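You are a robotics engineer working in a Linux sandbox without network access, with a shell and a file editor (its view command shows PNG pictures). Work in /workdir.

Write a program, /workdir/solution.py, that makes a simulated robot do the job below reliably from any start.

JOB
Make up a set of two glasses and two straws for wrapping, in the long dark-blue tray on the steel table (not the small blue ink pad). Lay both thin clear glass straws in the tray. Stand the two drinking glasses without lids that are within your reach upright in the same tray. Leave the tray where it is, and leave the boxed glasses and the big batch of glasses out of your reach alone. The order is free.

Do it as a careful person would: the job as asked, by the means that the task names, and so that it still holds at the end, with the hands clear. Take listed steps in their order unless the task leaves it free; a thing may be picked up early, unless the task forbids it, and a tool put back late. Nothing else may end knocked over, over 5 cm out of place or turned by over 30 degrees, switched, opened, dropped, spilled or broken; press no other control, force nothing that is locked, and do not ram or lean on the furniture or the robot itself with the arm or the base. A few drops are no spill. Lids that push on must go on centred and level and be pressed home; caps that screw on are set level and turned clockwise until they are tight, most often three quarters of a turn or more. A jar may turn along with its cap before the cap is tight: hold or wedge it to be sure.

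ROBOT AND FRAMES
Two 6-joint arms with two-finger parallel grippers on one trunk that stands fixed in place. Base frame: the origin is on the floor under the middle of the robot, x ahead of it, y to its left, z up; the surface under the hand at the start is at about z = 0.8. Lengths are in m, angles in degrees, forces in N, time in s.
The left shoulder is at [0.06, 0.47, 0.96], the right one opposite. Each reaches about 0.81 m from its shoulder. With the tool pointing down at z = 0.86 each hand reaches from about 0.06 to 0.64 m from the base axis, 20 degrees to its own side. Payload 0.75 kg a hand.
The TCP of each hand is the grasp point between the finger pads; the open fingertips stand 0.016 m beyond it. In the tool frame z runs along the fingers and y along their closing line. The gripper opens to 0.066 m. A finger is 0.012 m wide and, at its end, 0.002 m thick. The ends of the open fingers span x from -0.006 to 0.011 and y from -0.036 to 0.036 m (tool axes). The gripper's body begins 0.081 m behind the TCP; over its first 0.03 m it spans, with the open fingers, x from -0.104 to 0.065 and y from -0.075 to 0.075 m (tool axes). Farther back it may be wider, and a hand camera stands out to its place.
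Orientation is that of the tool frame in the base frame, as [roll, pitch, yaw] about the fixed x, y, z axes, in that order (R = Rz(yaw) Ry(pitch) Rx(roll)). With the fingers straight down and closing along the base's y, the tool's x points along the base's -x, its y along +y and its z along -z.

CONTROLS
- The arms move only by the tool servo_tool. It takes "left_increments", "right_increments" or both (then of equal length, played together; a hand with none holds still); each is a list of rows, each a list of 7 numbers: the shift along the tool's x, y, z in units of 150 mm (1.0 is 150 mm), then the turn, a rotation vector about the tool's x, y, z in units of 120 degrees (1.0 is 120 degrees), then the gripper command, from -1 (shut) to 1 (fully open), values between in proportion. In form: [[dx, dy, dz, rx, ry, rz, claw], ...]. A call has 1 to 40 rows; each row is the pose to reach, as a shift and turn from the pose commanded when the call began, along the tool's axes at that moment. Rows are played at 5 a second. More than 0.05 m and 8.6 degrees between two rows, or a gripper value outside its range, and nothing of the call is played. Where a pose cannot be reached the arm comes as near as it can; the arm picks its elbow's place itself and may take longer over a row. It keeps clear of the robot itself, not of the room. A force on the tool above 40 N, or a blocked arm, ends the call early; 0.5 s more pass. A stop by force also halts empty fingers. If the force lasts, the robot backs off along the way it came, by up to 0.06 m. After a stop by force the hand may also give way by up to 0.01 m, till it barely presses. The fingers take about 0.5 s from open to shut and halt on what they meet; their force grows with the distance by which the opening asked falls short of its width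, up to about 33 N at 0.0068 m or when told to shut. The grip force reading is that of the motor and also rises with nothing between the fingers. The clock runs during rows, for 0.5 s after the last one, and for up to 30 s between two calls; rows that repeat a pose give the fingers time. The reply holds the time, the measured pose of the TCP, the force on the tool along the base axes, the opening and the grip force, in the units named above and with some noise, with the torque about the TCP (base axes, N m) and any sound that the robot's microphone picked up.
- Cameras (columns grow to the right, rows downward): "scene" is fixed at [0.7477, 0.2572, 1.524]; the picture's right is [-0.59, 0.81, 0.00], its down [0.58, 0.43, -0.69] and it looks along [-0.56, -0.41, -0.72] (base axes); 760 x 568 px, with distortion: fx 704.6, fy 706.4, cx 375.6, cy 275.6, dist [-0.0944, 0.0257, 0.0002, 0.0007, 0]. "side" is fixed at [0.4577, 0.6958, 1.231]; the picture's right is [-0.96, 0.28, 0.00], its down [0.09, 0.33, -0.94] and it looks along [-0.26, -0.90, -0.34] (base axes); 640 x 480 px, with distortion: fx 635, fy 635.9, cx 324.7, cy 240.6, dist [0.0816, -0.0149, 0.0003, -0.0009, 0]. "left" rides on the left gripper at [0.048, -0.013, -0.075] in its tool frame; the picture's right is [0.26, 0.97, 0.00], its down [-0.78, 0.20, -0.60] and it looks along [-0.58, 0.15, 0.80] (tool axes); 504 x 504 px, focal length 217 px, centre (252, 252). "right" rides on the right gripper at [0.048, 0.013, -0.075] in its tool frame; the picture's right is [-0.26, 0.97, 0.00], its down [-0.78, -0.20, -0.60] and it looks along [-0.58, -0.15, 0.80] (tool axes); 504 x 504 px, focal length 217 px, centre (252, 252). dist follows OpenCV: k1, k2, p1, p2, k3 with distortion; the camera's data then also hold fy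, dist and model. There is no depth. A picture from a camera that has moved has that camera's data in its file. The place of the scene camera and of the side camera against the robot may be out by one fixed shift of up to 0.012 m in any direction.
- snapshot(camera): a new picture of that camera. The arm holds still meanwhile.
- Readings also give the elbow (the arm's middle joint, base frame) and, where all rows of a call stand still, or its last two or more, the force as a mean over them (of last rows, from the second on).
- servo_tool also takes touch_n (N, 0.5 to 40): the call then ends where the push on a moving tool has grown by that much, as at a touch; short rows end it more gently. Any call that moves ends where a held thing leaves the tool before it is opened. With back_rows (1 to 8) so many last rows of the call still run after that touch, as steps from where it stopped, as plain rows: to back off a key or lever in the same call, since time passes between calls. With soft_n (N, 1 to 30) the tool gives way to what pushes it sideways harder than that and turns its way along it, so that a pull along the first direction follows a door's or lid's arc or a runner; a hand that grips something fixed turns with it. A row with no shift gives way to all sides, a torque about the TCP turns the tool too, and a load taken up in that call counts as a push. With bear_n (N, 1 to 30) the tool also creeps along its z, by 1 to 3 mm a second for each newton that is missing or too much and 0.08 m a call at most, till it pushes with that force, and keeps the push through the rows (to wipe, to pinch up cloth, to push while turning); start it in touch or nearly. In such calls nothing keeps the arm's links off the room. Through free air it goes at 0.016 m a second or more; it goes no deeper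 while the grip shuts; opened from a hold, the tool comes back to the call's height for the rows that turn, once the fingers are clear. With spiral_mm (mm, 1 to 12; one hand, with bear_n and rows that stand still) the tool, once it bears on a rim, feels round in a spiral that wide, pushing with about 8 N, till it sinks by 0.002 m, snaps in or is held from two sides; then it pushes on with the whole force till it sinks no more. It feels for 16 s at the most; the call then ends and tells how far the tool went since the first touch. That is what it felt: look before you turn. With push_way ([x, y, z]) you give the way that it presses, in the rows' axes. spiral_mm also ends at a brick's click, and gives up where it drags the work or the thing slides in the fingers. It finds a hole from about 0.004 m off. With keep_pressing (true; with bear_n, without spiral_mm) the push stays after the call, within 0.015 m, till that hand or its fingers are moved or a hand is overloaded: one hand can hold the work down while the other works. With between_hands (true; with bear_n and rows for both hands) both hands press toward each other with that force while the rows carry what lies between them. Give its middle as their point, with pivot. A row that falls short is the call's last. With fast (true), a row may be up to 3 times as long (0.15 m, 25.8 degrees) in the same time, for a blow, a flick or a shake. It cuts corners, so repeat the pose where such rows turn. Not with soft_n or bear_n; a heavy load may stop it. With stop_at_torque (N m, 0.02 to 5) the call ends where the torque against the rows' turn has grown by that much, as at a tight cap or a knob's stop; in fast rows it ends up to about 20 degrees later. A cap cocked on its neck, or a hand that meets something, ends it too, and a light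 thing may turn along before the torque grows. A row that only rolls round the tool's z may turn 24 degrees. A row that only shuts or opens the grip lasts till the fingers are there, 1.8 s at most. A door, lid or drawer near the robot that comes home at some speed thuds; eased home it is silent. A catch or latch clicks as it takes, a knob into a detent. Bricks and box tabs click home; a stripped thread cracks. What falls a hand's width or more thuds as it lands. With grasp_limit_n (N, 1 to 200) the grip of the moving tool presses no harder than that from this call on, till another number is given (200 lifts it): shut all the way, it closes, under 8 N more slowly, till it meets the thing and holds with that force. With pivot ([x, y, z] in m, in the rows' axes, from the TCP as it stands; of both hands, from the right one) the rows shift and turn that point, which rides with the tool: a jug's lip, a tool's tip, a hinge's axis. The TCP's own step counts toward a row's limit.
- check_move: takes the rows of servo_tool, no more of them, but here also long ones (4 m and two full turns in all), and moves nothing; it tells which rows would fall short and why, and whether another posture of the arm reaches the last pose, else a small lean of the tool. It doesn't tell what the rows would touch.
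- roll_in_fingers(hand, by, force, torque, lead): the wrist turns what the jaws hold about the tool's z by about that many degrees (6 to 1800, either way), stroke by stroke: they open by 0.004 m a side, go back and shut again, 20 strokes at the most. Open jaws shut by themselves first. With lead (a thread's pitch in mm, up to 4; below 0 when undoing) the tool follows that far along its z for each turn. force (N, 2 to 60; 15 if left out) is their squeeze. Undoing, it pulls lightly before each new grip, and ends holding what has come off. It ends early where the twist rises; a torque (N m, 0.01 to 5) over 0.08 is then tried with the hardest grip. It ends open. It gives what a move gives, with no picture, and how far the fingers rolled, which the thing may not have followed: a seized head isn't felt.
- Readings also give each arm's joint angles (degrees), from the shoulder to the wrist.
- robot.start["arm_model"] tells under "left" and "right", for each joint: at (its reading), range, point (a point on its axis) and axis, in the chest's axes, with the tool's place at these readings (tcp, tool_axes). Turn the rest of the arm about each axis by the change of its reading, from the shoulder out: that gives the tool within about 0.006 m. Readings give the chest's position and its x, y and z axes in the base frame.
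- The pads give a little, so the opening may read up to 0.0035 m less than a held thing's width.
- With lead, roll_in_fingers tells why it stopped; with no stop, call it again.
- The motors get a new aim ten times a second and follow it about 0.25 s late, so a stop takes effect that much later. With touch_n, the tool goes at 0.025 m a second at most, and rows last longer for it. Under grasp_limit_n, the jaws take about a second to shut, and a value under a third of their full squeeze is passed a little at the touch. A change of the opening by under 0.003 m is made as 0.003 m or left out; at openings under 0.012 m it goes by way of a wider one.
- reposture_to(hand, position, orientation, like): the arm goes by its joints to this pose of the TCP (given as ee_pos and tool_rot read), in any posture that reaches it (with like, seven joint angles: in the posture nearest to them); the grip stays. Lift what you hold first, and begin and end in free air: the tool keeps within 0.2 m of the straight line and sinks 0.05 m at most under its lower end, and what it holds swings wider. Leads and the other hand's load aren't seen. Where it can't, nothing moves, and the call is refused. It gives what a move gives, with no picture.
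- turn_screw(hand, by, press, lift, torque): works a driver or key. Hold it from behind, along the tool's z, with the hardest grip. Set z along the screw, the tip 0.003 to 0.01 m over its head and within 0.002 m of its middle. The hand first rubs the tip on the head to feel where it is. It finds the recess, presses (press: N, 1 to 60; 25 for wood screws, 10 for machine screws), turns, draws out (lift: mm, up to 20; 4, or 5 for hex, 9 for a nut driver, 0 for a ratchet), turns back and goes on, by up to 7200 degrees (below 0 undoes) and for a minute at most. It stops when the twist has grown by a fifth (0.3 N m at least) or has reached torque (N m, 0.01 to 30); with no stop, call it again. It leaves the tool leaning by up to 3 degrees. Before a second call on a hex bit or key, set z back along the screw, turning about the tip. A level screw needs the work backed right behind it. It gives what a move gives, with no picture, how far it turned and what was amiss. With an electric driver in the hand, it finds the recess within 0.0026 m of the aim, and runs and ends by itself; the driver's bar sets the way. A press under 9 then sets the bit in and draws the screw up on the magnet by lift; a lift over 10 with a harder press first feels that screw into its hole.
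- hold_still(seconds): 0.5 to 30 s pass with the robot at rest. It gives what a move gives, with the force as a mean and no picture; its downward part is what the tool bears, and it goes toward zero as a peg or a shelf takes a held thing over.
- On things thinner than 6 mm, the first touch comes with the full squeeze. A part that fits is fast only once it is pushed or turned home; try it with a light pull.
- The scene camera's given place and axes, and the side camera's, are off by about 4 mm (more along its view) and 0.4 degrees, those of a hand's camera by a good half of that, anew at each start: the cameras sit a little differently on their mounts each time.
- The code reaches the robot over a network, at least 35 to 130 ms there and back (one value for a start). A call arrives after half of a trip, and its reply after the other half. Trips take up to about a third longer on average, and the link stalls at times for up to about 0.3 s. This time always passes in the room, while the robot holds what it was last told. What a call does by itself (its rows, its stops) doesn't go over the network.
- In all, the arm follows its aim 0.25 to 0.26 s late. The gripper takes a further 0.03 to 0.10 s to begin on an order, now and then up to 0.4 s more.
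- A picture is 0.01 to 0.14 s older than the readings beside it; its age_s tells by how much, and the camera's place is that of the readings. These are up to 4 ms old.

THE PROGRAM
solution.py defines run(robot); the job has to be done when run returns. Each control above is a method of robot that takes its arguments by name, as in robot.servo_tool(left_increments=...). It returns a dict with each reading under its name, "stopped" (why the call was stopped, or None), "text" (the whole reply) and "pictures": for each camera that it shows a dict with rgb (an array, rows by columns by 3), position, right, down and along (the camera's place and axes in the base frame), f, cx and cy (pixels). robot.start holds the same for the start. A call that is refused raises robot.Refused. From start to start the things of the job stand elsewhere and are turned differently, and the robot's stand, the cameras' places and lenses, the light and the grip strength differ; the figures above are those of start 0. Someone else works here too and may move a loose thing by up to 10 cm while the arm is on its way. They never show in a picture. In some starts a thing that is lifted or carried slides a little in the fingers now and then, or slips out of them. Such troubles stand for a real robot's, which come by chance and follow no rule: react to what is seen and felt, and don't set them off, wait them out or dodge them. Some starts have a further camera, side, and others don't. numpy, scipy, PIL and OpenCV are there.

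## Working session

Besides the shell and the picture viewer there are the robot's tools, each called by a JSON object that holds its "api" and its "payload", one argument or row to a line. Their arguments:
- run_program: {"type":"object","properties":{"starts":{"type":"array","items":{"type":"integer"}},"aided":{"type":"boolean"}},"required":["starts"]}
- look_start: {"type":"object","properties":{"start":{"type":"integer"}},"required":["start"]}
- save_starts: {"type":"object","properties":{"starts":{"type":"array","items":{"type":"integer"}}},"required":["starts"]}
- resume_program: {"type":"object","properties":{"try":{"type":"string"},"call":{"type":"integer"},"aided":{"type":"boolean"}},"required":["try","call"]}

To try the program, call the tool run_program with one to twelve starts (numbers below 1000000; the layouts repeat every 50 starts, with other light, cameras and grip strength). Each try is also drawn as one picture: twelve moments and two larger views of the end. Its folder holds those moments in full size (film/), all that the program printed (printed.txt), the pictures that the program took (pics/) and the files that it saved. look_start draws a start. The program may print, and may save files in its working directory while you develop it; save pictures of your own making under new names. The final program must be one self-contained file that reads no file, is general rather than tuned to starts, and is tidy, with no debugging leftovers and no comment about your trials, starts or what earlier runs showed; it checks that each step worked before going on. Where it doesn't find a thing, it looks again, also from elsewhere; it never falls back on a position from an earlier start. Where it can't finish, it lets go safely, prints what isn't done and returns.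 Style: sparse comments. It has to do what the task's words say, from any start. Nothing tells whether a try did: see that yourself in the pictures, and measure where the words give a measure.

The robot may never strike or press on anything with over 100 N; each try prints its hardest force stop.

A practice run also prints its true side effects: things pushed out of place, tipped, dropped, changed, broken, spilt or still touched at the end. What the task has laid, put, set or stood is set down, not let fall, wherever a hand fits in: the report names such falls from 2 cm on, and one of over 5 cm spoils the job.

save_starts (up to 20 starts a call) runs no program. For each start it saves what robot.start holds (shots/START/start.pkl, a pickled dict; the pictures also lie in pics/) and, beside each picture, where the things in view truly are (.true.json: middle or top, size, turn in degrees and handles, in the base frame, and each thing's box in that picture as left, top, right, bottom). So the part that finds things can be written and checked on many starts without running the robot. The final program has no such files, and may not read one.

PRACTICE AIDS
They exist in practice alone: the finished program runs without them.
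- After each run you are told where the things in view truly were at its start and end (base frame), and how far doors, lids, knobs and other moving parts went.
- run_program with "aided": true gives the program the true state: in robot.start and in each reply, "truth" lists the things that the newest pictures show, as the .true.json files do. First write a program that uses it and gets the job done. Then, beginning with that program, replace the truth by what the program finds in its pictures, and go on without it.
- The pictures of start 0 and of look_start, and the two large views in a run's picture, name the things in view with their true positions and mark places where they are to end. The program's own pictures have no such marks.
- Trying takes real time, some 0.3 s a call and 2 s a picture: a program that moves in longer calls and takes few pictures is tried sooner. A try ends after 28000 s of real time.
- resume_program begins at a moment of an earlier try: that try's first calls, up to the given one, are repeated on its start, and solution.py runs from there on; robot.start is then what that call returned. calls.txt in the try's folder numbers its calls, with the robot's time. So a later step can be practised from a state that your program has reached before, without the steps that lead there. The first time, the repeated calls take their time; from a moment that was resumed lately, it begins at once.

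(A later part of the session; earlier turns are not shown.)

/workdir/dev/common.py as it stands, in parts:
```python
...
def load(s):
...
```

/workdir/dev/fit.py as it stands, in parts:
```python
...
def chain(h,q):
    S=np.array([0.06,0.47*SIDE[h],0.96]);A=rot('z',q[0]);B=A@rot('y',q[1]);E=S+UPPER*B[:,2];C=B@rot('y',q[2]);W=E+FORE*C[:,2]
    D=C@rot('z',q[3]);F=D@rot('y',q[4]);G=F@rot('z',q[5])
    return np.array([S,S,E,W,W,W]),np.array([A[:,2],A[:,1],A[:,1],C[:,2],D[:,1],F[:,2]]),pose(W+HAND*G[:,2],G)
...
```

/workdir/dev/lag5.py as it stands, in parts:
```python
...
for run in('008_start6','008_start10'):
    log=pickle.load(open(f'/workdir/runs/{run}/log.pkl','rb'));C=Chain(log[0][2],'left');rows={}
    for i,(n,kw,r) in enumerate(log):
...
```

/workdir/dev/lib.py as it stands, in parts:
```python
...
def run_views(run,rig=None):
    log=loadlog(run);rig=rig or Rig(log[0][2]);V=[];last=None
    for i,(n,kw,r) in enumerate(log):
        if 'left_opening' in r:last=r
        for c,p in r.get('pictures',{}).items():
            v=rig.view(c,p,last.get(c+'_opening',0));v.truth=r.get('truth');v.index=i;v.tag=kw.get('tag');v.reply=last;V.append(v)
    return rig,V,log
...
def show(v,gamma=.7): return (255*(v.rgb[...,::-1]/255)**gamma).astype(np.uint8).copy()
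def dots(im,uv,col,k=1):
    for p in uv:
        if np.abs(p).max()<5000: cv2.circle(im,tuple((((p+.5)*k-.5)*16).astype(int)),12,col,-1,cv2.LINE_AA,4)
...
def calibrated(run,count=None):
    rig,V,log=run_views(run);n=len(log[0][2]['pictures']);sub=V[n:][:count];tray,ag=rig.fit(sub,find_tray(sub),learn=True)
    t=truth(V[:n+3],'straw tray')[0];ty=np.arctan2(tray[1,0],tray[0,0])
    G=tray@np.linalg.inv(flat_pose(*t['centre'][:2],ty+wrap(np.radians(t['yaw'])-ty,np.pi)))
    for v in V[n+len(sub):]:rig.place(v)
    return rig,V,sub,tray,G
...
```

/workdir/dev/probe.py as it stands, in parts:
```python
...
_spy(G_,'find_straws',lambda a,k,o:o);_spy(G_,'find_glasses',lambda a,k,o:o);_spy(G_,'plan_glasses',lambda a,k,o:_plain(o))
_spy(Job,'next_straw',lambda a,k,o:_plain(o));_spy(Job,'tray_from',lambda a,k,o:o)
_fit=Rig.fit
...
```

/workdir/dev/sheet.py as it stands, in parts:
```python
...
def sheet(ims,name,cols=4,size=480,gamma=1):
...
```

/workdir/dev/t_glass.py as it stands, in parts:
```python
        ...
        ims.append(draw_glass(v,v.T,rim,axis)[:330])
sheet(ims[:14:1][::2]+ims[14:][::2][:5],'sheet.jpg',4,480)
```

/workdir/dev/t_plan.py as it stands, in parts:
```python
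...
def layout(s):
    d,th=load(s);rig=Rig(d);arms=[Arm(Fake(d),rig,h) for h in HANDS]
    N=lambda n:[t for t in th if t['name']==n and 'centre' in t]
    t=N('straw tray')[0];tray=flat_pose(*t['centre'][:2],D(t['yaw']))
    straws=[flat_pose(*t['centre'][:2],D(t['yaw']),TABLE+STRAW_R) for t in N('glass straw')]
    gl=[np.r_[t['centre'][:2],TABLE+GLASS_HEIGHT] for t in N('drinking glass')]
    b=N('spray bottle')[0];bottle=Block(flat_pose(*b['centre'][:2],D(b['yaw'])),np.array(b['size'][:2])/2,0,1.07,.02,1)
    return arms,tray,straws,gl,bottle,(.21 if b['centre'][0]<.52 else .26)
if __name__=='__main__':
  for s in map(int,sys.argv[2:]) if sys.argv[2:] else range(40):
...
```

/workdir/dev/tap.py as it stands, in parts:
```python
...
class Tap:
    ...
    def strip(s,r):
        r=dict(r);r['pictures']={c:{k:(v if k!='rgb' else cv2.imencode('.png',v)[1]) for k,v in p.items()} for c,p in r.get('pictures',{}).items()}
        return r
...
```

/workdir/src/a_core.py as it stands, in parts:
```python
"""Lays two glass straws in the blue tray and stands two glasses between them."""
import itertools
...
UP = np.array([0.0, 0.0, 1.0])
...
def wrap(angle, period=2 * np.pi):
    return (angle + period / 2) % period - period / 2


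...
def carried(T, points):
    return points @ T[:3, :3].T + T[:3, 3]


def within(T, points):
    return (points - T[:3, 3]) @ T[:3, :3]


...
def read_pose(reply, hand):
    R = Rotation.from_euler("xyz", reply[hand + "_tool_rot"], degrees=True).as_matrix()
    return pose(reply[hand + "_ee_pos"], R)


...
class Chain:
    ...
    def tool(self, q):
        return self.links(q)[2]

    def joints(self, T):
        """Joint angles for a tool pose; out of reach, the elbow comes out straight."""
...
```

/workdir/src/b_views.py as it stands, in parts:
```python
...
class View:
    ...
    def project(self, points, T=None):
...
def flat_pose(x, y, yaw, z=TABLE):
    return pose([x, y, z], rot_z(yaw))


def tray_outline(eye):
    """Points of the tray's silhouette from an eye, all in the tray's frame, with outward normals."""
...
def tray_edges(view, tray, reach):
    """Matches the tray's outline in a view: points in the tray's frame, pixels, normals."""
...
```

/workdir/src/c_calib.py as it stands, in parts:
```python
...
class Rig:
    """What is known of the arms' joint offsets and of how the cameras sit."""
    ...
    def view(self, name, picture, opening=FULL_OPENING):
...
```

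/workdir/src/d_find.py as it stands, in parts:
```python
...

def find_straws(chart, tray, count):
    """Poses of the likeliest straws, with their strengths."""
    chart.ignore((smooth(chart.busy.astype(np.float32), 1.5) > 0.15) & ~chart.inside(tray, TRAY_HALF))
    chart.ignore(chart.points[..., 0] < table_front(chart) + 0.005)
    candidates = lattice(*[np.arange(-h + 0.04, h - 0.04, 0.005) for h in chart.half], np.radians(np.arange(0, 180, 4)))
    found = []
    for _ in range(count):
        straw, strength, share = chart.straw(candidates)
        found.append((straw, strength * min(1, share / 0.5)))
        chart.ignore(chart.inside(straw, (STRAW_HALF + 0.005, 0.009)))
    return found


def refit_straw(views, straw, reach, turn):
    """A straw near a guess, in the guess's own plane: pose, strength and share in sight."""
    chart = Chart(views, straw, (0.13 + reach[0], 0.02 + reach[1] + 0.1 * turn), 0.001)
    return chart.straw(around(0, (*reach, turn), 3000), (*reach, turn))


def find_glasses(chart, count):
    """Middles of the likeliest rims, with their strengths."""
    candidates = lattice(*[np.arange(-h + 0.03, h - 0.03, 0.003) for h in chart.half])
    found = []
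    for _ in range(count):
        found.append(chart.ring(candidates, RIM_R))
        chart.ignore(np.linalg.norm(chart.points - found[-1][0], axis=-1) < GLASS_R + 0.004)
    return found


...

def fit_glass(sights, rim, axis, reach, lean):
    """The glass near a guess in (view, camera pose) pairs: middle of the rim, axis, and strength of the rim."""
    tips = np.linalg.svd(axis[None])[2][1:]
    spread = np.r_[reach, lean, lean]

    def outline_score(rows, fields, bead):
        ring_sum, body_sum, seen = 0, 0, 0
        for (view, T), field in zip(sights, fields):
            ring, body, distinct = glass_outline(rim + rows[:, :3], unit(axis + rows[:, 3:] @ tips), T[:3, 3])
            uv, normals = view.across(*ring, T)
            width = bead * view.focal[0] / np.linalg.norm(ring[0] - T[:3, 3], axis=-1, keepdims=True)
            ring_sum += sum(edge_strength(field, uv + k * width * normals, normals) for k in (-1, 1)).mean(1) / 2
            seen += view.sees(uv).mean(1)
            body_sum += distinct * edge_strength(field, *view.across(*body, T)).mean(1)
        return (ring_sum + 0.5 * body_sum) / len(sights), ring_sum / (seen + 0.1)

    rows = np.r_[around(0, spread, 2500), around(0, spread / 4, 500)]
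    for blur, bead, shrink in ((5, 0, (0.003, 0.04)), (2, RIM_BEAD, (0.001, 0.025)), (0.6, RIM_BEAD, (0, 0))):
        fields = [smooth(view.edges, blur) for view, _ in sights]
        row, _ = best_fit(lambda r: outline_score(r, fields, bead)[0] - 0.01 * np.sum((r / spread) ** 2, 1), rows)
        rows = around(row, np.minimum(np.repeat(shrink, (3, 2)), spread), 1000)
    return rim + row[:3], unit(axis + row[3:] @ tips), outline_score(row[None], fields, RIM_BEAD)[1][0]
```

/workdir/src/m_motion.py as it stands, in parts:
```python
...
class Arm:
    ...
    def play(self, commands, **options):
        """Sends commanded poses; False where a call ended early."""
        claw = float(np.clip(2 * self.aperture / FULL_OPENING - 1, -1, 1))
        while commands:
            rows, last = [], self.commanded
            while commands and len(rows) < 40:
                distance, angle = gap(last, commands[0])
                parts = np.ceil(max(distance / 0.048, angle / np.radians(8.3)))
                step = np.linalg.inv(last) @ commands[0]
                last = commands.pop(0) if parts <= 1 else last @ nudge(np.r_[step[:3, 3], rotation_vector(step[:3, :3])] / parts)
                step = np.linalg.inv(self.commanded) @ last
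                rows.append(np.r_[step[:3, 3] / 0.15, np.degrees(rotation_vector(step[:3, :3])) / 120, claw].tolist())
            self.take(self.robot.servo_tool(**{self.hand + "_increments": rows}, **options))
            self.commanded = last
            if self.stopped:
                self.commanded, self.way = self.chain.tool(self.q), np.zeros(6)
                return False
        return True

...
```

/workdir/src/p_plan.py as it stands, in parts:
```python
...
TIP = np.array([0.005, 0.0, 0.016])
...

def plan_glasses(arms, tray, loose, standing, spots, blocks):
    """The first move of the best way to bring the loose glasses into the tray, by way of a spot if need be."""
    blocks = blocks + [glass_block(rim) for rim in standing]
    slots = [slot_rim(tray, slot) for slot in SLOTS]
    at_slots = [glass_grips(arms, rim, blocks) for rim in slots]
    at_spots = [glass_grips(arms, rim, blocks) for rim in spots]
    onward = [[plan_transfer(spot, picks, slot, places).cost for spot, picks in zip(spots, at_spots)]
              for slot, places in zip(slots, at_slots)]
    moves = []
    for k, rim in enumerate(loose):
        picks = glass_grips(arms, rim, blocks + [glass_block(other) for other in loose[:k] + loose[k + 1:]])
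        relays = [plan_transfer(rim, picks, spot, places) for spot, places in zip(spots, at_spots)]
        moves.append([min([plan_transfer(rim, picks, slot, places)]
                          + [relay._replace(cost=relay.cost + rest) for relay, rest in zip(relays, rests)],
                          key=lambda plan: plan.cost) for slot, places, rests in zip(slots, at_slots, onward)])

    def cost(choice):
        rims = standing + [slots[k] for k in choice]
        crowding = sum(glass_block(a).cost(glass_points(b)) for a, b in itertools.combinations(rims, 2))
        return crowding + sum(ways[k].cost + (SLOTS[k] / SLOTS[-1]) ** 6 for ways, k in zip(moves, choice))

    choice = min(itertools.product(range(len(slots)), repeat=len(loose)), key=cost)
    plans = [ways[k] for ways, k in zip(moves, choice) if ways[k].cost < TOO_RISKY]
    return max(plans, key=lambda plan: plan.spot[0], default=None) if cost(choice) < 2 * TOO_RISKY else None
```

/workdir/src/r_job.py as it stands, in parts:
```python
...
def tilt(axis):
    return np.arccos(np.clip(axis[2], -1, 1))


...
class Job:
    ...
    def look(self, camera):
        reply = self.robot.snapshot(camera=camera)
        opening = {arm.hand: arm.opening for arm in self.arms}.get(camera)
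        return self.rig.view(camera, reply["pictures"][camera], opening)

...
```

```bash
cd /workdir/dev; cat > rep.py <<'E'
from lib import *
import os
np.set_printoptions(precision=1)
D=np.degrees
def yaw(T):return np.arctan2(T[1,0],T[0,0])
def load_run(run):
    return pickle.load(open(f'/workdir/runs/{run}/log.pkl','rb')),pickle.load(open(f'/workdir/runs/{run}/ev.pkl','rb'))
def things(log,i,name):
    return [t for t in log[i][2].get('truth') or [] if t['name']==name and 'centre' in t]
def gauge(log,ev):
    n,i,o=[e for e in ev if e[0]=='fit'][0];tray=o[2][0]
    t=[t for k in range(i,0,-1) for t in things(log,k,'straw tray')][0]
    Tt=flat_pose(*t['centre'][:2],yaw(tray)+wrap(np.radians(t['yaw'])-yaw(tray),np.pi))
    return tray@np.linalg.inv(Tt),Tt,tray
def rig_at(log,ev,i):
    st=dict(log[0][2]);rig=Rig(st);o=[e for e in ev if e[0]=='fit' and e[2][0]>1]
    o=([e for e in o if e[1]<=i] or o)[-1][2];rig.offset,rig.slip=o[3],o[4];return rig
def view_at(log,ev,i):
    rig=rig_at(log,ev,i);(c,p),=log[i][2]['pictures'].items();p=dict(p,rgb=cv2.imdecode(p['rgb'],1) if p['rgb'].ndim<3 else p['rgb'])
    last=[r for n,kw,r in log[:i+1] if 'left_opening' in r][-1]
    return rig,rig.view(c,p,last.get(c+'_opening',0))
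def report(run,full=False):
    log,ev=load_run(run);G,Tt,tray=gauge(log,ev);Ti=np.linalg.inv(Tt);Gi=np.linalg.inv(G)
    def state(i):
        o=''
        for n in('glass straw','drinking glass','straw tray'):
            for t in things(log,i,n):
                p=carried(Ti,np.array(t['centre']))*1000
                if n=='straw tray' and np.abs(p[:2]).max()<.5:continue
                o+=f" {n[-5:].strip()[0]}({p[0]:.0f},{p[1]:.0f},{p[2]:.0f}"+(f" y{D(wrap(np.radians(t['yaw'])-yaw(Tt),np.pi)):.0f}" if n!='drinking glass' else '')+(f" t{t['tilt']:.0f})" if t.get('tilt') else ')')
        return o
    def serr(i,T):
        T=Gi@T;c=[t for k in range(i,max(i-30,0),-1) for t in things(log,k,'glass straw')][:8] if full=='x' else things(log,i,'glass straw')
        if not c:return '?'
        t=min(c,key=lambda t:np.linalg.norm(T[:3,3]-t['centre']));E=np.linalg.inv(T)@flat_pose(*t['centre'][:2],np.radians(t['yaw']),t['centre'][2])
        return f"[{E[0,3]*1000:.0f} {E[1,3]*1000:.1f} {D(wrap(yaw(E),np.pi)):.1f}]"
    def gerr(i,rim,axis=UP):
        p=carried(Gi,rim-.073*axis);c=things(log,i,'drinking glass')
        if not c:return '?'
        t=min(c,key=lambda t:np.linalg.norm(p-t['centre']));return f"{(np.array(t['centre'])-p)*1000} t{D(tilt(axis)):.1f}/{t.get('tilt')}"
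    lines=[]
    for n,i,o in ev:
        if n=='fit':s=f'{o[0]} learn={o[1]} share {o[2][1]:.2f} d{(o[2][0]-tray)[:2,3]*1000}'
        elif n=='tray_from':s=f'{within(tray,o[:3,3])[:2]*1000} {D(yaw(o)-yaw(tray)):.1f}'
        elif n=='find_straws':s=' '.join(f'{st:.2f} {within(tray,T[:3,3])[:2]*1000}' for T,st in o)
        elif n=='find_glasses':s=' '.join(f'{st:.2f} {within(tray,p)[:2]*1000}' for p,st in o)
        elif n=='refit_straw':s=f'str {o[1][1]:.2f} share {o[1][2]:.2f} err {serr(i,o[1][0])} guess err {serr(i,o[0][0])}'
        elif n=='fit_glass':s=f'str {o[1][2]:.2f} err {gerr(i,*o[1][:2])} guess {gerr(i,*o[0][:2])}'
        elif n in('next_straw','plan_glasses') and o:s=' '.join(f"{k}={v if isinstance(v,str) else (round(D(v)) if k in('pitch','roll','yaw','spot_yaw') else (within(tray,v[:3,3] if v.ndim>1 else v)[:2]*1000).round() if np.ndim(v) else round(v,3))}" for k,v in o.items())
        else:s=str(o)
        lines.append((i,1,f'{n} {s}'))
    last=None
    for i,(n,kw,r) in enumerate(log):
        if r.get('stopped'):lines.append((i,0,'STOP '+r['stopped'][:70]))
        if n=='snapshot' and kw.get('tag')!='survey':
            s=state(i);lines.append((i,0,f"  pic {kw['camera']} {kw['tag']}"+(s if s!=last else '')));last=s
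        if full and n=='servo_tool' and kw.get('tag')!='survey':
            h='left' if 'left_increments' in kw else 'right';T=rig_at(log,ev,i).chain[h];rig=rig_at(log,ev,i);T=T.tool(T.joints(read_pose(r,h))+rig.offset[h])
            lines.append((i,0,f"    {h[0]} n{len(kw[h+'_increments'])} tip {within(tray,carried(T,TIP))*1000} op {r[h+'_opening']*1000:.1f} F{r[h+'_ft_force']}"))
    print('==',run)
    for i,_,s in sorted(lines,key=lambda l:l[:2]):
        if full in(False,True) or full[0]<=i<=full[1]:print(i,s)
if __name__=='__main__':
    report(sys.argv[1],tuple(map(int,sys.argv[2:4])) if sys.argv[2:] else False)
E
python rep.py 009_start22 0 200; python rep.py 009_start1
```

```text
== 009_start22
38 fit 18 learn=True share 0.85 d[0. 0.]
38 find_glasses 0.50 [-213.1   92.5] 0.48 [196.8 164.3]
38 find_straws 0.49 [-52.6 143.9] 0.42 [-27.5  88.8]
38 next_straw cost=0.015 arm=left straw=[-53. 144.] along=-0.05 pitch=10 roll=0 aperture=0.032 lane=-1 facing=-1
39     l n19 tip [ -4.4 142.5  29.9] op 32.1 F[1.4, -1.9, 5.3]
40   pic left confirm_straw s(-51,145,4 y-1) s(-25,89,4 y-3) g(199,165,74) g(-214,93,74)
40 refit_straw str 0.44 share 0.77 err [-2 -1.3 -0.0] guess err [-2 -1.1 -0.6]
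41     l n2 tip [ -4.2 142.2  25.9] op 32.1 F[0.9, -1.9, 5.6]
42     l n5 tip [ -3.4 141.9   9.2] op 32.1 F[0.6, -3.6, 5.3]
43     l n6 tip [ -3.4 141.8   0.2] op 32.4 F[-0.5, 2.1, 13.1]
44     l n6 tip [ -5.3 145.5   0. ] op 7.0 F[-4.3, 3.8, 9.6]
45 STOP stopped in row 6 (left hand): the held thing left the tool; the comman
45     l n6 tip [ -0.2 142.2  29.7] op 0.0 F[-4.5, 8.5, -2.0]
45 trouble the left arm was stopped: stopped in row 6 (left hand): the held thing left the tool; the commanded pose is now the measured one
46     l n4 tip [ -1.  141.8  30. ] op 24.0 F[3.4, -5.8, 0.5]
47     l n8 tip [  0.1 142.2  75.3] op 24.0 F[0.3, -0.5, -8.5]
84 fit 18 learn=False share 0.84 d[-0.1  0.3]
84 find_glasses 0.48 [-212.5   92.5] 0.45 [196.8 164.3]
84 find_straws 0.52 [-51.  145.4] 0.43 [-18.2  88.4]
84 next_straw cost=0.015 arm=left straw=[-51. 145.] along=-0.05 pitch=10 roll=0 aperture=0.032 lane=1 facing=-1
85     l n19 tip [ -6.7 141.5  33.6] op 32.1 F[0.6, -2.7, 5.6]
86   pic left confirm_straw s(-48,146,4 y-1 t1) s(-25,89,4 y-3) g(199,165,74) g(-214,93,74)
86 refit_straw str 0.44 share 0.77 err [-0 -1.6 -0.1] guess err [-3 -0.6 -0.2]
87     l n5 tip [  0.9 143.4  22.7] op 32.1 F[3.1, -7.6, 2.5]
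88     l n2 tip [  1.1 143.4  22.5] op 32.1 F[0.2, -1.7, -0.7]
89     l n2 tip [  1.2 143.3  22.4] op 32.1 F[3.5, -4.0, -0.8]
90     l n5 tip [ -1.7 141.6  17.7] op 32.1 F[-5.0, 9.2, 4.3]
91     l n7 tip [ -1.4 141.8   0.7] op 32.1 F[-4.2, 8.4, 3.8]
92     l n6 tip [ -1.2 143.2   0.5] op 7.0 F[-6.5, 11.7, 2.1]
93     l n6 tip [  2.1 144.3  33.4] op 7.0 F[0.2, 1.1, -9.2]
94   pic left confirm_straw s(-44,146,36 y-1 t1) s(-25,89,4 y-3) g(199,165,74) g(-214,93,74)
95     l n9 tip [49.1 46.1 42.9] op 7.0 F[-15.4, 13.8, 0.7]
96   pic left confirm_straw s(2,46,46 y0 t22) s(-25,89,4 y-3) g(199,165,74) g(-214,93,74)
96 fit 1 learn=False share 0.73 d[ 0.7 -1.4]
96 tray_from [-1.5 -0.8] -0.0
97     l n2 tip [47.4 44.1 42. ] op 7.0 F[-16.8, 13.1, 0.0]
98     l n2 tip [47.  43.5 42. ] op 7.0 F[-15.9, 14.4, -0.8]
99     l n2 tip [47.2 43.1 42. ] op 7.0 F[-4.8, 2.7, 2.9]
100     l n6 tip [48.1 44.3 18.2] op 7.0 F[3.3, -3.0, 4.6]
101     l n2 tip [48.4 44.6 16.4] op 7.0 F[-4.4, 3.9, 3.2]
102     l n2 tip [48.2 44.9 16.3] op 7.0 F[-5.8, 6.7, 2.5]
103     l n2 tip [48.6 45.2 14.4] op 7.0 F[-14.7, 13.2, 1.4]
104   pic left held_along s(1,45,18 y0 t22) s(-25,89,4 y-3) g(199,165,74) g(-214,93,74)
105     l n5 tip [46.6 42.6  6.5] op 7.0 F[-14.5, 13.8, 2.2]
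106     l n4 tip [46.3 42.9  6.9] op 13.5 F[1.2, -0.6, 1.3]
107     l n7 tip [48.3 43.9 48. ] op 13.8 F[-0.7, 0.4, -8.7]
108   pic left confirm_laid s(-1,44,8 y0) s(-25,89,4 y-3) g(199,165,74) g(-214,93,74) t(-1,-1,11 y0)
108 next_straw cost=0.623 arm=right straw=[-18.  88.] along=-0.05 pitch=10 roll=0 aperture=0.032 lane=-1 facing=1
109     l n18 tip [393.1 186.3 279.6] op 13.8 F[8.6, -3.0, 5.4]
110     r n19 tip [-65.7  90.7  29.8] op 32.1 F[4.3, 4.5, 5.8]
111   pic right confirm_straw
111 refit_straw str 0.97 share 0.26 err [-5 -0.0 -0.6] guess err [-7 0.2 0.9]
112     r n2 tip [-67.2  92.4  26.6] op 32.1 F[1.7, 5.5, 5.1]
113     r n2 tip [-67.9  91.3  24.9] op 32.1 F[2.6, 6.1, 4.3]
114     r n5 tip [-69.8  90.7   9.4] op 32.1 F[2.3, 5.0, 4.7]
115     r n6 tip [-69.7  90.7  -0.5] op 31.6 F[-2.6, -2.0, 9.7]
116     r n6 tip [-69.8  87.9  -0.6] op 6.7 F[-1.9, -5.0, 7.6]
117     r n6 tip [-73.   90.1  29.1] op 6.7 F[-1.2, -2.0, -8.9]
118   pic right confirm_straw s(-1,44,8 y0) s(-28,89,33 y-3 t1) g(199,165,74) g(-214,93,74) t(-1,-1,11 y0)
119     r n10 tip [-47.4 -43.8  40.9] op 6.7 F[-13.7, -17.5, 0.7]
120   pic right confirm_straw s(-1,44,8 y0) s(-3,-42,45 y0 t21) g(199,165,74) g(-214,93,74) t(-1,-1,11 y0)
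120 fit 1 learn=False share 0.17 d[2.9 0.3]
120 trouble the tray is not where it was
121     r n12 tip [-69.8  89.1  40. ] op 6.7 F[11.7, 16.7, -4.1]
122     r n10 tip [-69.1  89.    2.3] op 6.7 F[3.0, 3.8, 4.3]
123     r n4 tip [-69.5  89.6   2.1] op 23.8 F[2.0, 4.3, 0.5]
124     r n8 tip [-70.5  91.4  44.2] op 23.8 F[-2.2, -2.5, -8.4]
155 trouble the right arm is held up
== 009_start1
38 fit 18 learn=True share 0.85 d[0. 0.]
38 find_glasses 0.46 [-174.4  166.8] 0.38 [175.8  56.3]
38 find_straws 0.39 [ -1.5 170.5] 0.39 [ 29.7 132.7]
38 next_straw cost=0.424 arm=right straw=[ 30. 133.] along=-0.05 pitch=10 roll=0 aperture=0.032 lane=-1 facing=1
40   pic right confirm_straw s(0,170,4 y0) s(31,132,4 y-3) g(175,56,74) g(-174,169,74)
40 refit_straw str 0.49 share 0.77 err [-1 -1.2 -1.4] guess err [1 -0.6 -1.0]
48   pic right confirm_straw s(0,170,4 y0) s(29,136,33 y-2 t1) g(175,56,74) g(-174,169,74)
50   pic right confirm_straw s(0,170,4 y0) s(-1,-41,50 y-0 t22) g(175,56,74) g(-174,169,74)
50 fit 1 learn=False share 0.62 d[-7.5  0.1]
50 tray_from [0.  7.5] 0.3
58   pic right held_along s(0,170,4 y0) s(-3,-33,20 y-0 t22) g(175,56,74) g(-174,169,74)
62   pic right confirm_laid s(0,170,4 y0) s(-2,-25,8 y1 t147) g(175,56,74) g(-174,169,74)
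62 next_straw cost=3.825 arm=left straw=[ -2. 171.] along=-0.03 pitch=10 roll=0 aperture=0.032 lane=1 facing=-1
65   pic left confirm_straw
65 refit_straw str 0.31 share 0.77 err [-11 0.5 0.2] guess err [-2 0.5 0.2]
72   pic left confirm_straw s(2,171,34 y0) s(-2,-25,8 y1 t147) g(175,56,74) g(-174,169,74)
74   pic left confirm_straw s(13,43,44 y0 t22) s(-2,-25,8 y1 t147) g(175,56,74) g(-174,169,74)
74 fit 1 learn=False share 0.11 d[-1.  0.]
74 trouble the tray is not where it was
115 fit 18 learn=False share 0.83 d[0.1 0.4]
115 find_glasses 0.44 [-174.4  167.1] 0.40 [175.8  56.1]
115 find_straws 0.41 [  1.  170.5] 0.31 [  0.8 -29.5]
115 next_straw cost=2.065 arm=left straw=[  1. -29.] along=-0.05 pitch=0 roll=12 aperture=0.032 lane=-1 facing=-1
117   pic left confirm_straw s(1,170,4 y0) s(12,22,8 y1 t176) g(175,56,74) g(-174,169,74)
117 refit_straw str -0.01 share 0.24 err [-2 -41.5 2.7] guess err [-11 -51.4 0.6]
117 trouble the straw is not where it was
154 fit 18 learn=False share 0.86 d[0.3 0.4]
154 find_glasses 0.42 [-174.2  167.2] 0.40 [176.3  56.2]
154 find_straws 0.40 [  1.1 170.5] 0.32 [12.  18.3]
154 next_straw cost=0.528 arm=left straw=[  1. 171.] along=-0.05 pitch=0 roll=0 aperture=0.032 lane=-1 facing=-1
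156   pic left confirm_straw
156 refit_straw str 0.33 share 0.77 err [3 -0.7 1.0] guess err [0 0.5 0.3]
164   pic left confirm_straw s(2,169,34 y-1) s(12,22,8 y1 t176) g(175,56,74) g(-174,169,74)
166   pic left confirm_straw s(-1,-46,45 y0 t22) s(12,22,8 y1 t176) g(175,56,74) g(-174,169,74)
166 fit 1 learn=False share 0.53 d[-7.3  0.4]
166 tray_from [0.4 7.4] -0.4
173   pic left held_along s(-2,-36,17 y0 t22) s(12,22,8 y1 t176) g(175,56,74) g(-174,169,74)
177   pic left confirm_laid s(-2,-36,8 y-1 t30) s(12,23,8 y1 t178) g(175,56,74) g(-174,169,74) t(0,2,11 y0)
177 next_straw cost=1.717 arm=right straw=[12. 18.] along=-0.05 pitch=20 roll=0 aperture=0.032 lane=1 facing=1
180   pic right confirm_straw
180 refit_straw str 0.53 share 0.73 err [-0 3.7 0.3] guess err [0 4.7 0.4]
186   pic right confirm_straw s(-0,-39,8 y-1 t40) s(9,23,31 y-0 t179) g(175,56,74) g(-174,169,74) t(2,-7,11 y1)
188   pic right confirm_straw s(-0,-39,8 y-1 t40) s(-2,44,49 y-1 t159) g(175,56,74) g(-174,169,74) t(2,-7,11 y1)
188 fit 1 learn=False share 0.29 d[9.2 0.3]
188 trouble the tray is not where it was
```

```bash
cd /workdir/dev; python rep.py 009_start1 39 76 | grep '^[0-9]*     '; python rep.py 009_start1 165 190 | grep '^[0-9]*     '; cat > vt.py <<'E'
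from rep import *
ims=[]
for a in sys.argv[1:]:
    run,idx=a.split(':');log,ev=load_run(run);G,Tt,tray=gauge(log,ev)
    for i in map(int,idx.split(',')):
        rig,v=view_at(log,ev,i);im=show(v);im[v.clear==0]=im[v.clear==0]*.8+[0,0,25]
        t=[t for k in range(i,0,-1) for t in things(log,k,'straw tray')][0];tr=G@flat_pose(*t['centre'][:2],yaw(Tt)+wrap(np.radians(t['yaw'])-yaw(Tt),np.pi))
        dots(im,v.project(carried(tr,tray_outline(within(tr,v.eye))[0])),(0,255,0));dots(im,tray_edges(v,tr,9)[1],(0,0,255))
        cv2.putText(im,f"{run[4:]} {i}",(5,20),0,.6,(0,255,255),1);ims.append(im)
sheet(ims,'sheet.jpg',cols=3,size=630)
E
python vt.py 009_start22:96,120 009_start1:50,74,166,188
```

```text
39     r n21 tip [-19.  133.8  28.2] op 31.9 F[0.2, -0.8, 5.2]
41     r n2 tip [-19.5 134.5  24. ] op 31.9 F[-0.8, -2.8, 4.0]
42     r n2 tip [-19.5 134.9  23. ] op 31.9 F[-8.7, -12.7, 1.2]
43     r n2 tip [-18.4 134.2  24.3] op 31.9 F[-10.6, -18.7, 0.5]
44     r n5 tip [-17.1 133.5  11. ] op 31.9 F[-2.7, -6.4, 4.1]
45     r n6 tip [-16.7 133.4  -0.4] op 31.9 F[-0.4, -1.5, 7.3]
46     r n6 tip [-15.2 136.5  -0.5] op 6.8 F[5.3, 8.3, 9.8]
47     r n6 tip [-17.8 134.9  28.8] op 6.8 F[-0.2, 0.5, -9.2]
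49     r n20 tip [-47.2 -44.9  45. ] op 6.8 F[-17.6, -17.8, 0.3]
51     r n2 tip [-49.7 -39.1  30.7] op 6.8 F[12.6, 12.6, 1.9]
52     r n2 tip [-50.  -38.   30.2] op 6.8 F[5.8, 6.1, -4.3]
53     r n2 tip [-50.1 -37.9  30.4] op 6.8 F[5.8, 4.8, -3.8]
54     r n5 tip [-48.4 -36.1  22.2] op 6.8 F[5.2, 5.3, 4.3]
55     r n2 tip [-48.4 -35.8  17.1] op 6.8 F[-5.5, -5.3, 4.6]
56     r n2 tip [-48.1 -35.9  15.7] op 6.8 F[-4.4, -5.3, 4.2]
57     r n2 tip [-49.6 -38.1  15.2] op 6.8 F[0.8, 1.8, 3.7]
59     r n5 tip [-48.4 -38.4   6.5] op 6.8 F[2.3, 1.8, 5.9]
60     r n4 tip [-48.  -38.9   5.6] op 13.7 F[5.3, 7.7, 7.1]
61     r n7 tip [-51.4 -37.5  41.9] op 13.7 F[0.6, 0.4, -10.0]
63     r n20 tip [-448.3  225.3  289.4] op 13.7 F[9.9, 4.0, 6.8]
64     l n19 tip [ 27.2 168.2  27.2] op 31.9 F[1.3, -2.9, 5.2]
66     l n2 tip [ 22.7 171.7  21.2] op 31.9 F[-6.9, 14.1, 0.9]
67     l n2 tip [ 18.9 170.3  23.9] op 31.9 F[-8.4, 13.6, 1.1]
68     l n5 tip [ 17.2 169.4  12.6] op 31.9 F[2.8, -2.3, 6.6]
69     l n6 tip [ 17.3 169.5   1.9] op 31.2 F[2.9, -2.9, 14.3]
70     l n6 tip [ 16.5 171.6   1.9] op 6.8 F[-1.0, 1.5, 13.3]
71     l n6 tip [ 18.9 171.4  31.7] op 6.8 F[-1.7, 0.3, -8.4]
73     l n10 tip [29.3 44.6 42.1] op 6.8 F[-22.5, 19.2, -0.6]
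75     l n12 tip [ 19.4 169.7  38.4] op 6.8 F[9.8, -15.3, -3.2]
76     l n10 tip [ 17.8 169.7   1.9] op 6.8 F[0.2, 0.7, 9.1]
165     l n14 tip [ 49.9 -47.3  42.3] op 6.8 F[-5.0, 5.3, 3.2]
167     l n2 tip [ 51.9 -39.2  29.1] op 6.8 F[12.4, -11.4, -1.2]
168     l n2 tip [ 52.  -37.1  28.8] op 6.8 F[0.5, 1.0, -5.4]
169     l n2 tip [ 49.9 -38.3  32.7] op 6.8 F[-7.6, 9.5, -4.1]
170     l n5 tip [ 48.2 -38.9  21.6] op 6.8 F[3.9, -2.2, 5.4]
171     l n2 tip [ 49.  -38.1  15.3] op 6.8 F[3.6, -3.9, 5.5]
172     l n2 tip [ 49.2 -38.   14.9] op 6.8 F[2.2, -2.7, 5.0]
174     l n6 tip [ 49.  -38.5   7.3] op 6.8 F[4.5, -5.2, 8.4]
175     l n4 tip [ 49.1 -39.7   8.6] op 13.3 F[-0.4, 1.4, 0.8]
176     l n7 tip [ 51.5 -38.5  42.9] op 13.7 F[-1.2, 0.4, -8.2]
178     l n20 tip [396.4 232.6 288.7] op 13.7 F[2.6, -2.3, -6.1]
179     r n20 tip [-36.8  17.8  28.4] op 31.9 F[0.5, -1.7, 5.1]
181     r n2 tip [-36.7  18.   26.7] op 31.9 F[-2.3, -1.9, 4.8]
182     r n5 tip [-35.4  17.8  11.1] op 31.9 F[4.2, 1.9, 5.4]
183     r n6 tip [-34.4  17.6   3.7] op 31.9 F[8.7, 6.8, 10.9]
184     r n6 tip [-32.1  18.5   3.7] op 6.8 F[9.9, 8.8, 9.5]
185     r n6 tip [-37.4  20.   28.2] op 6.8 F[5.6, 6.3, -7.2]
187     r n8 tip [-48.2  43.1  45.6] op 6.8 F[-23.6, -17.8, -0.3]
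189     r n9 tip [-38.5  19.6  34. ] op 6.8 F[22.0, 19.2, -3.0]
190     r n9 tip [-36.3  17.9   4. ] op 6.8 F[4.4, 1.9, 8.7]
```

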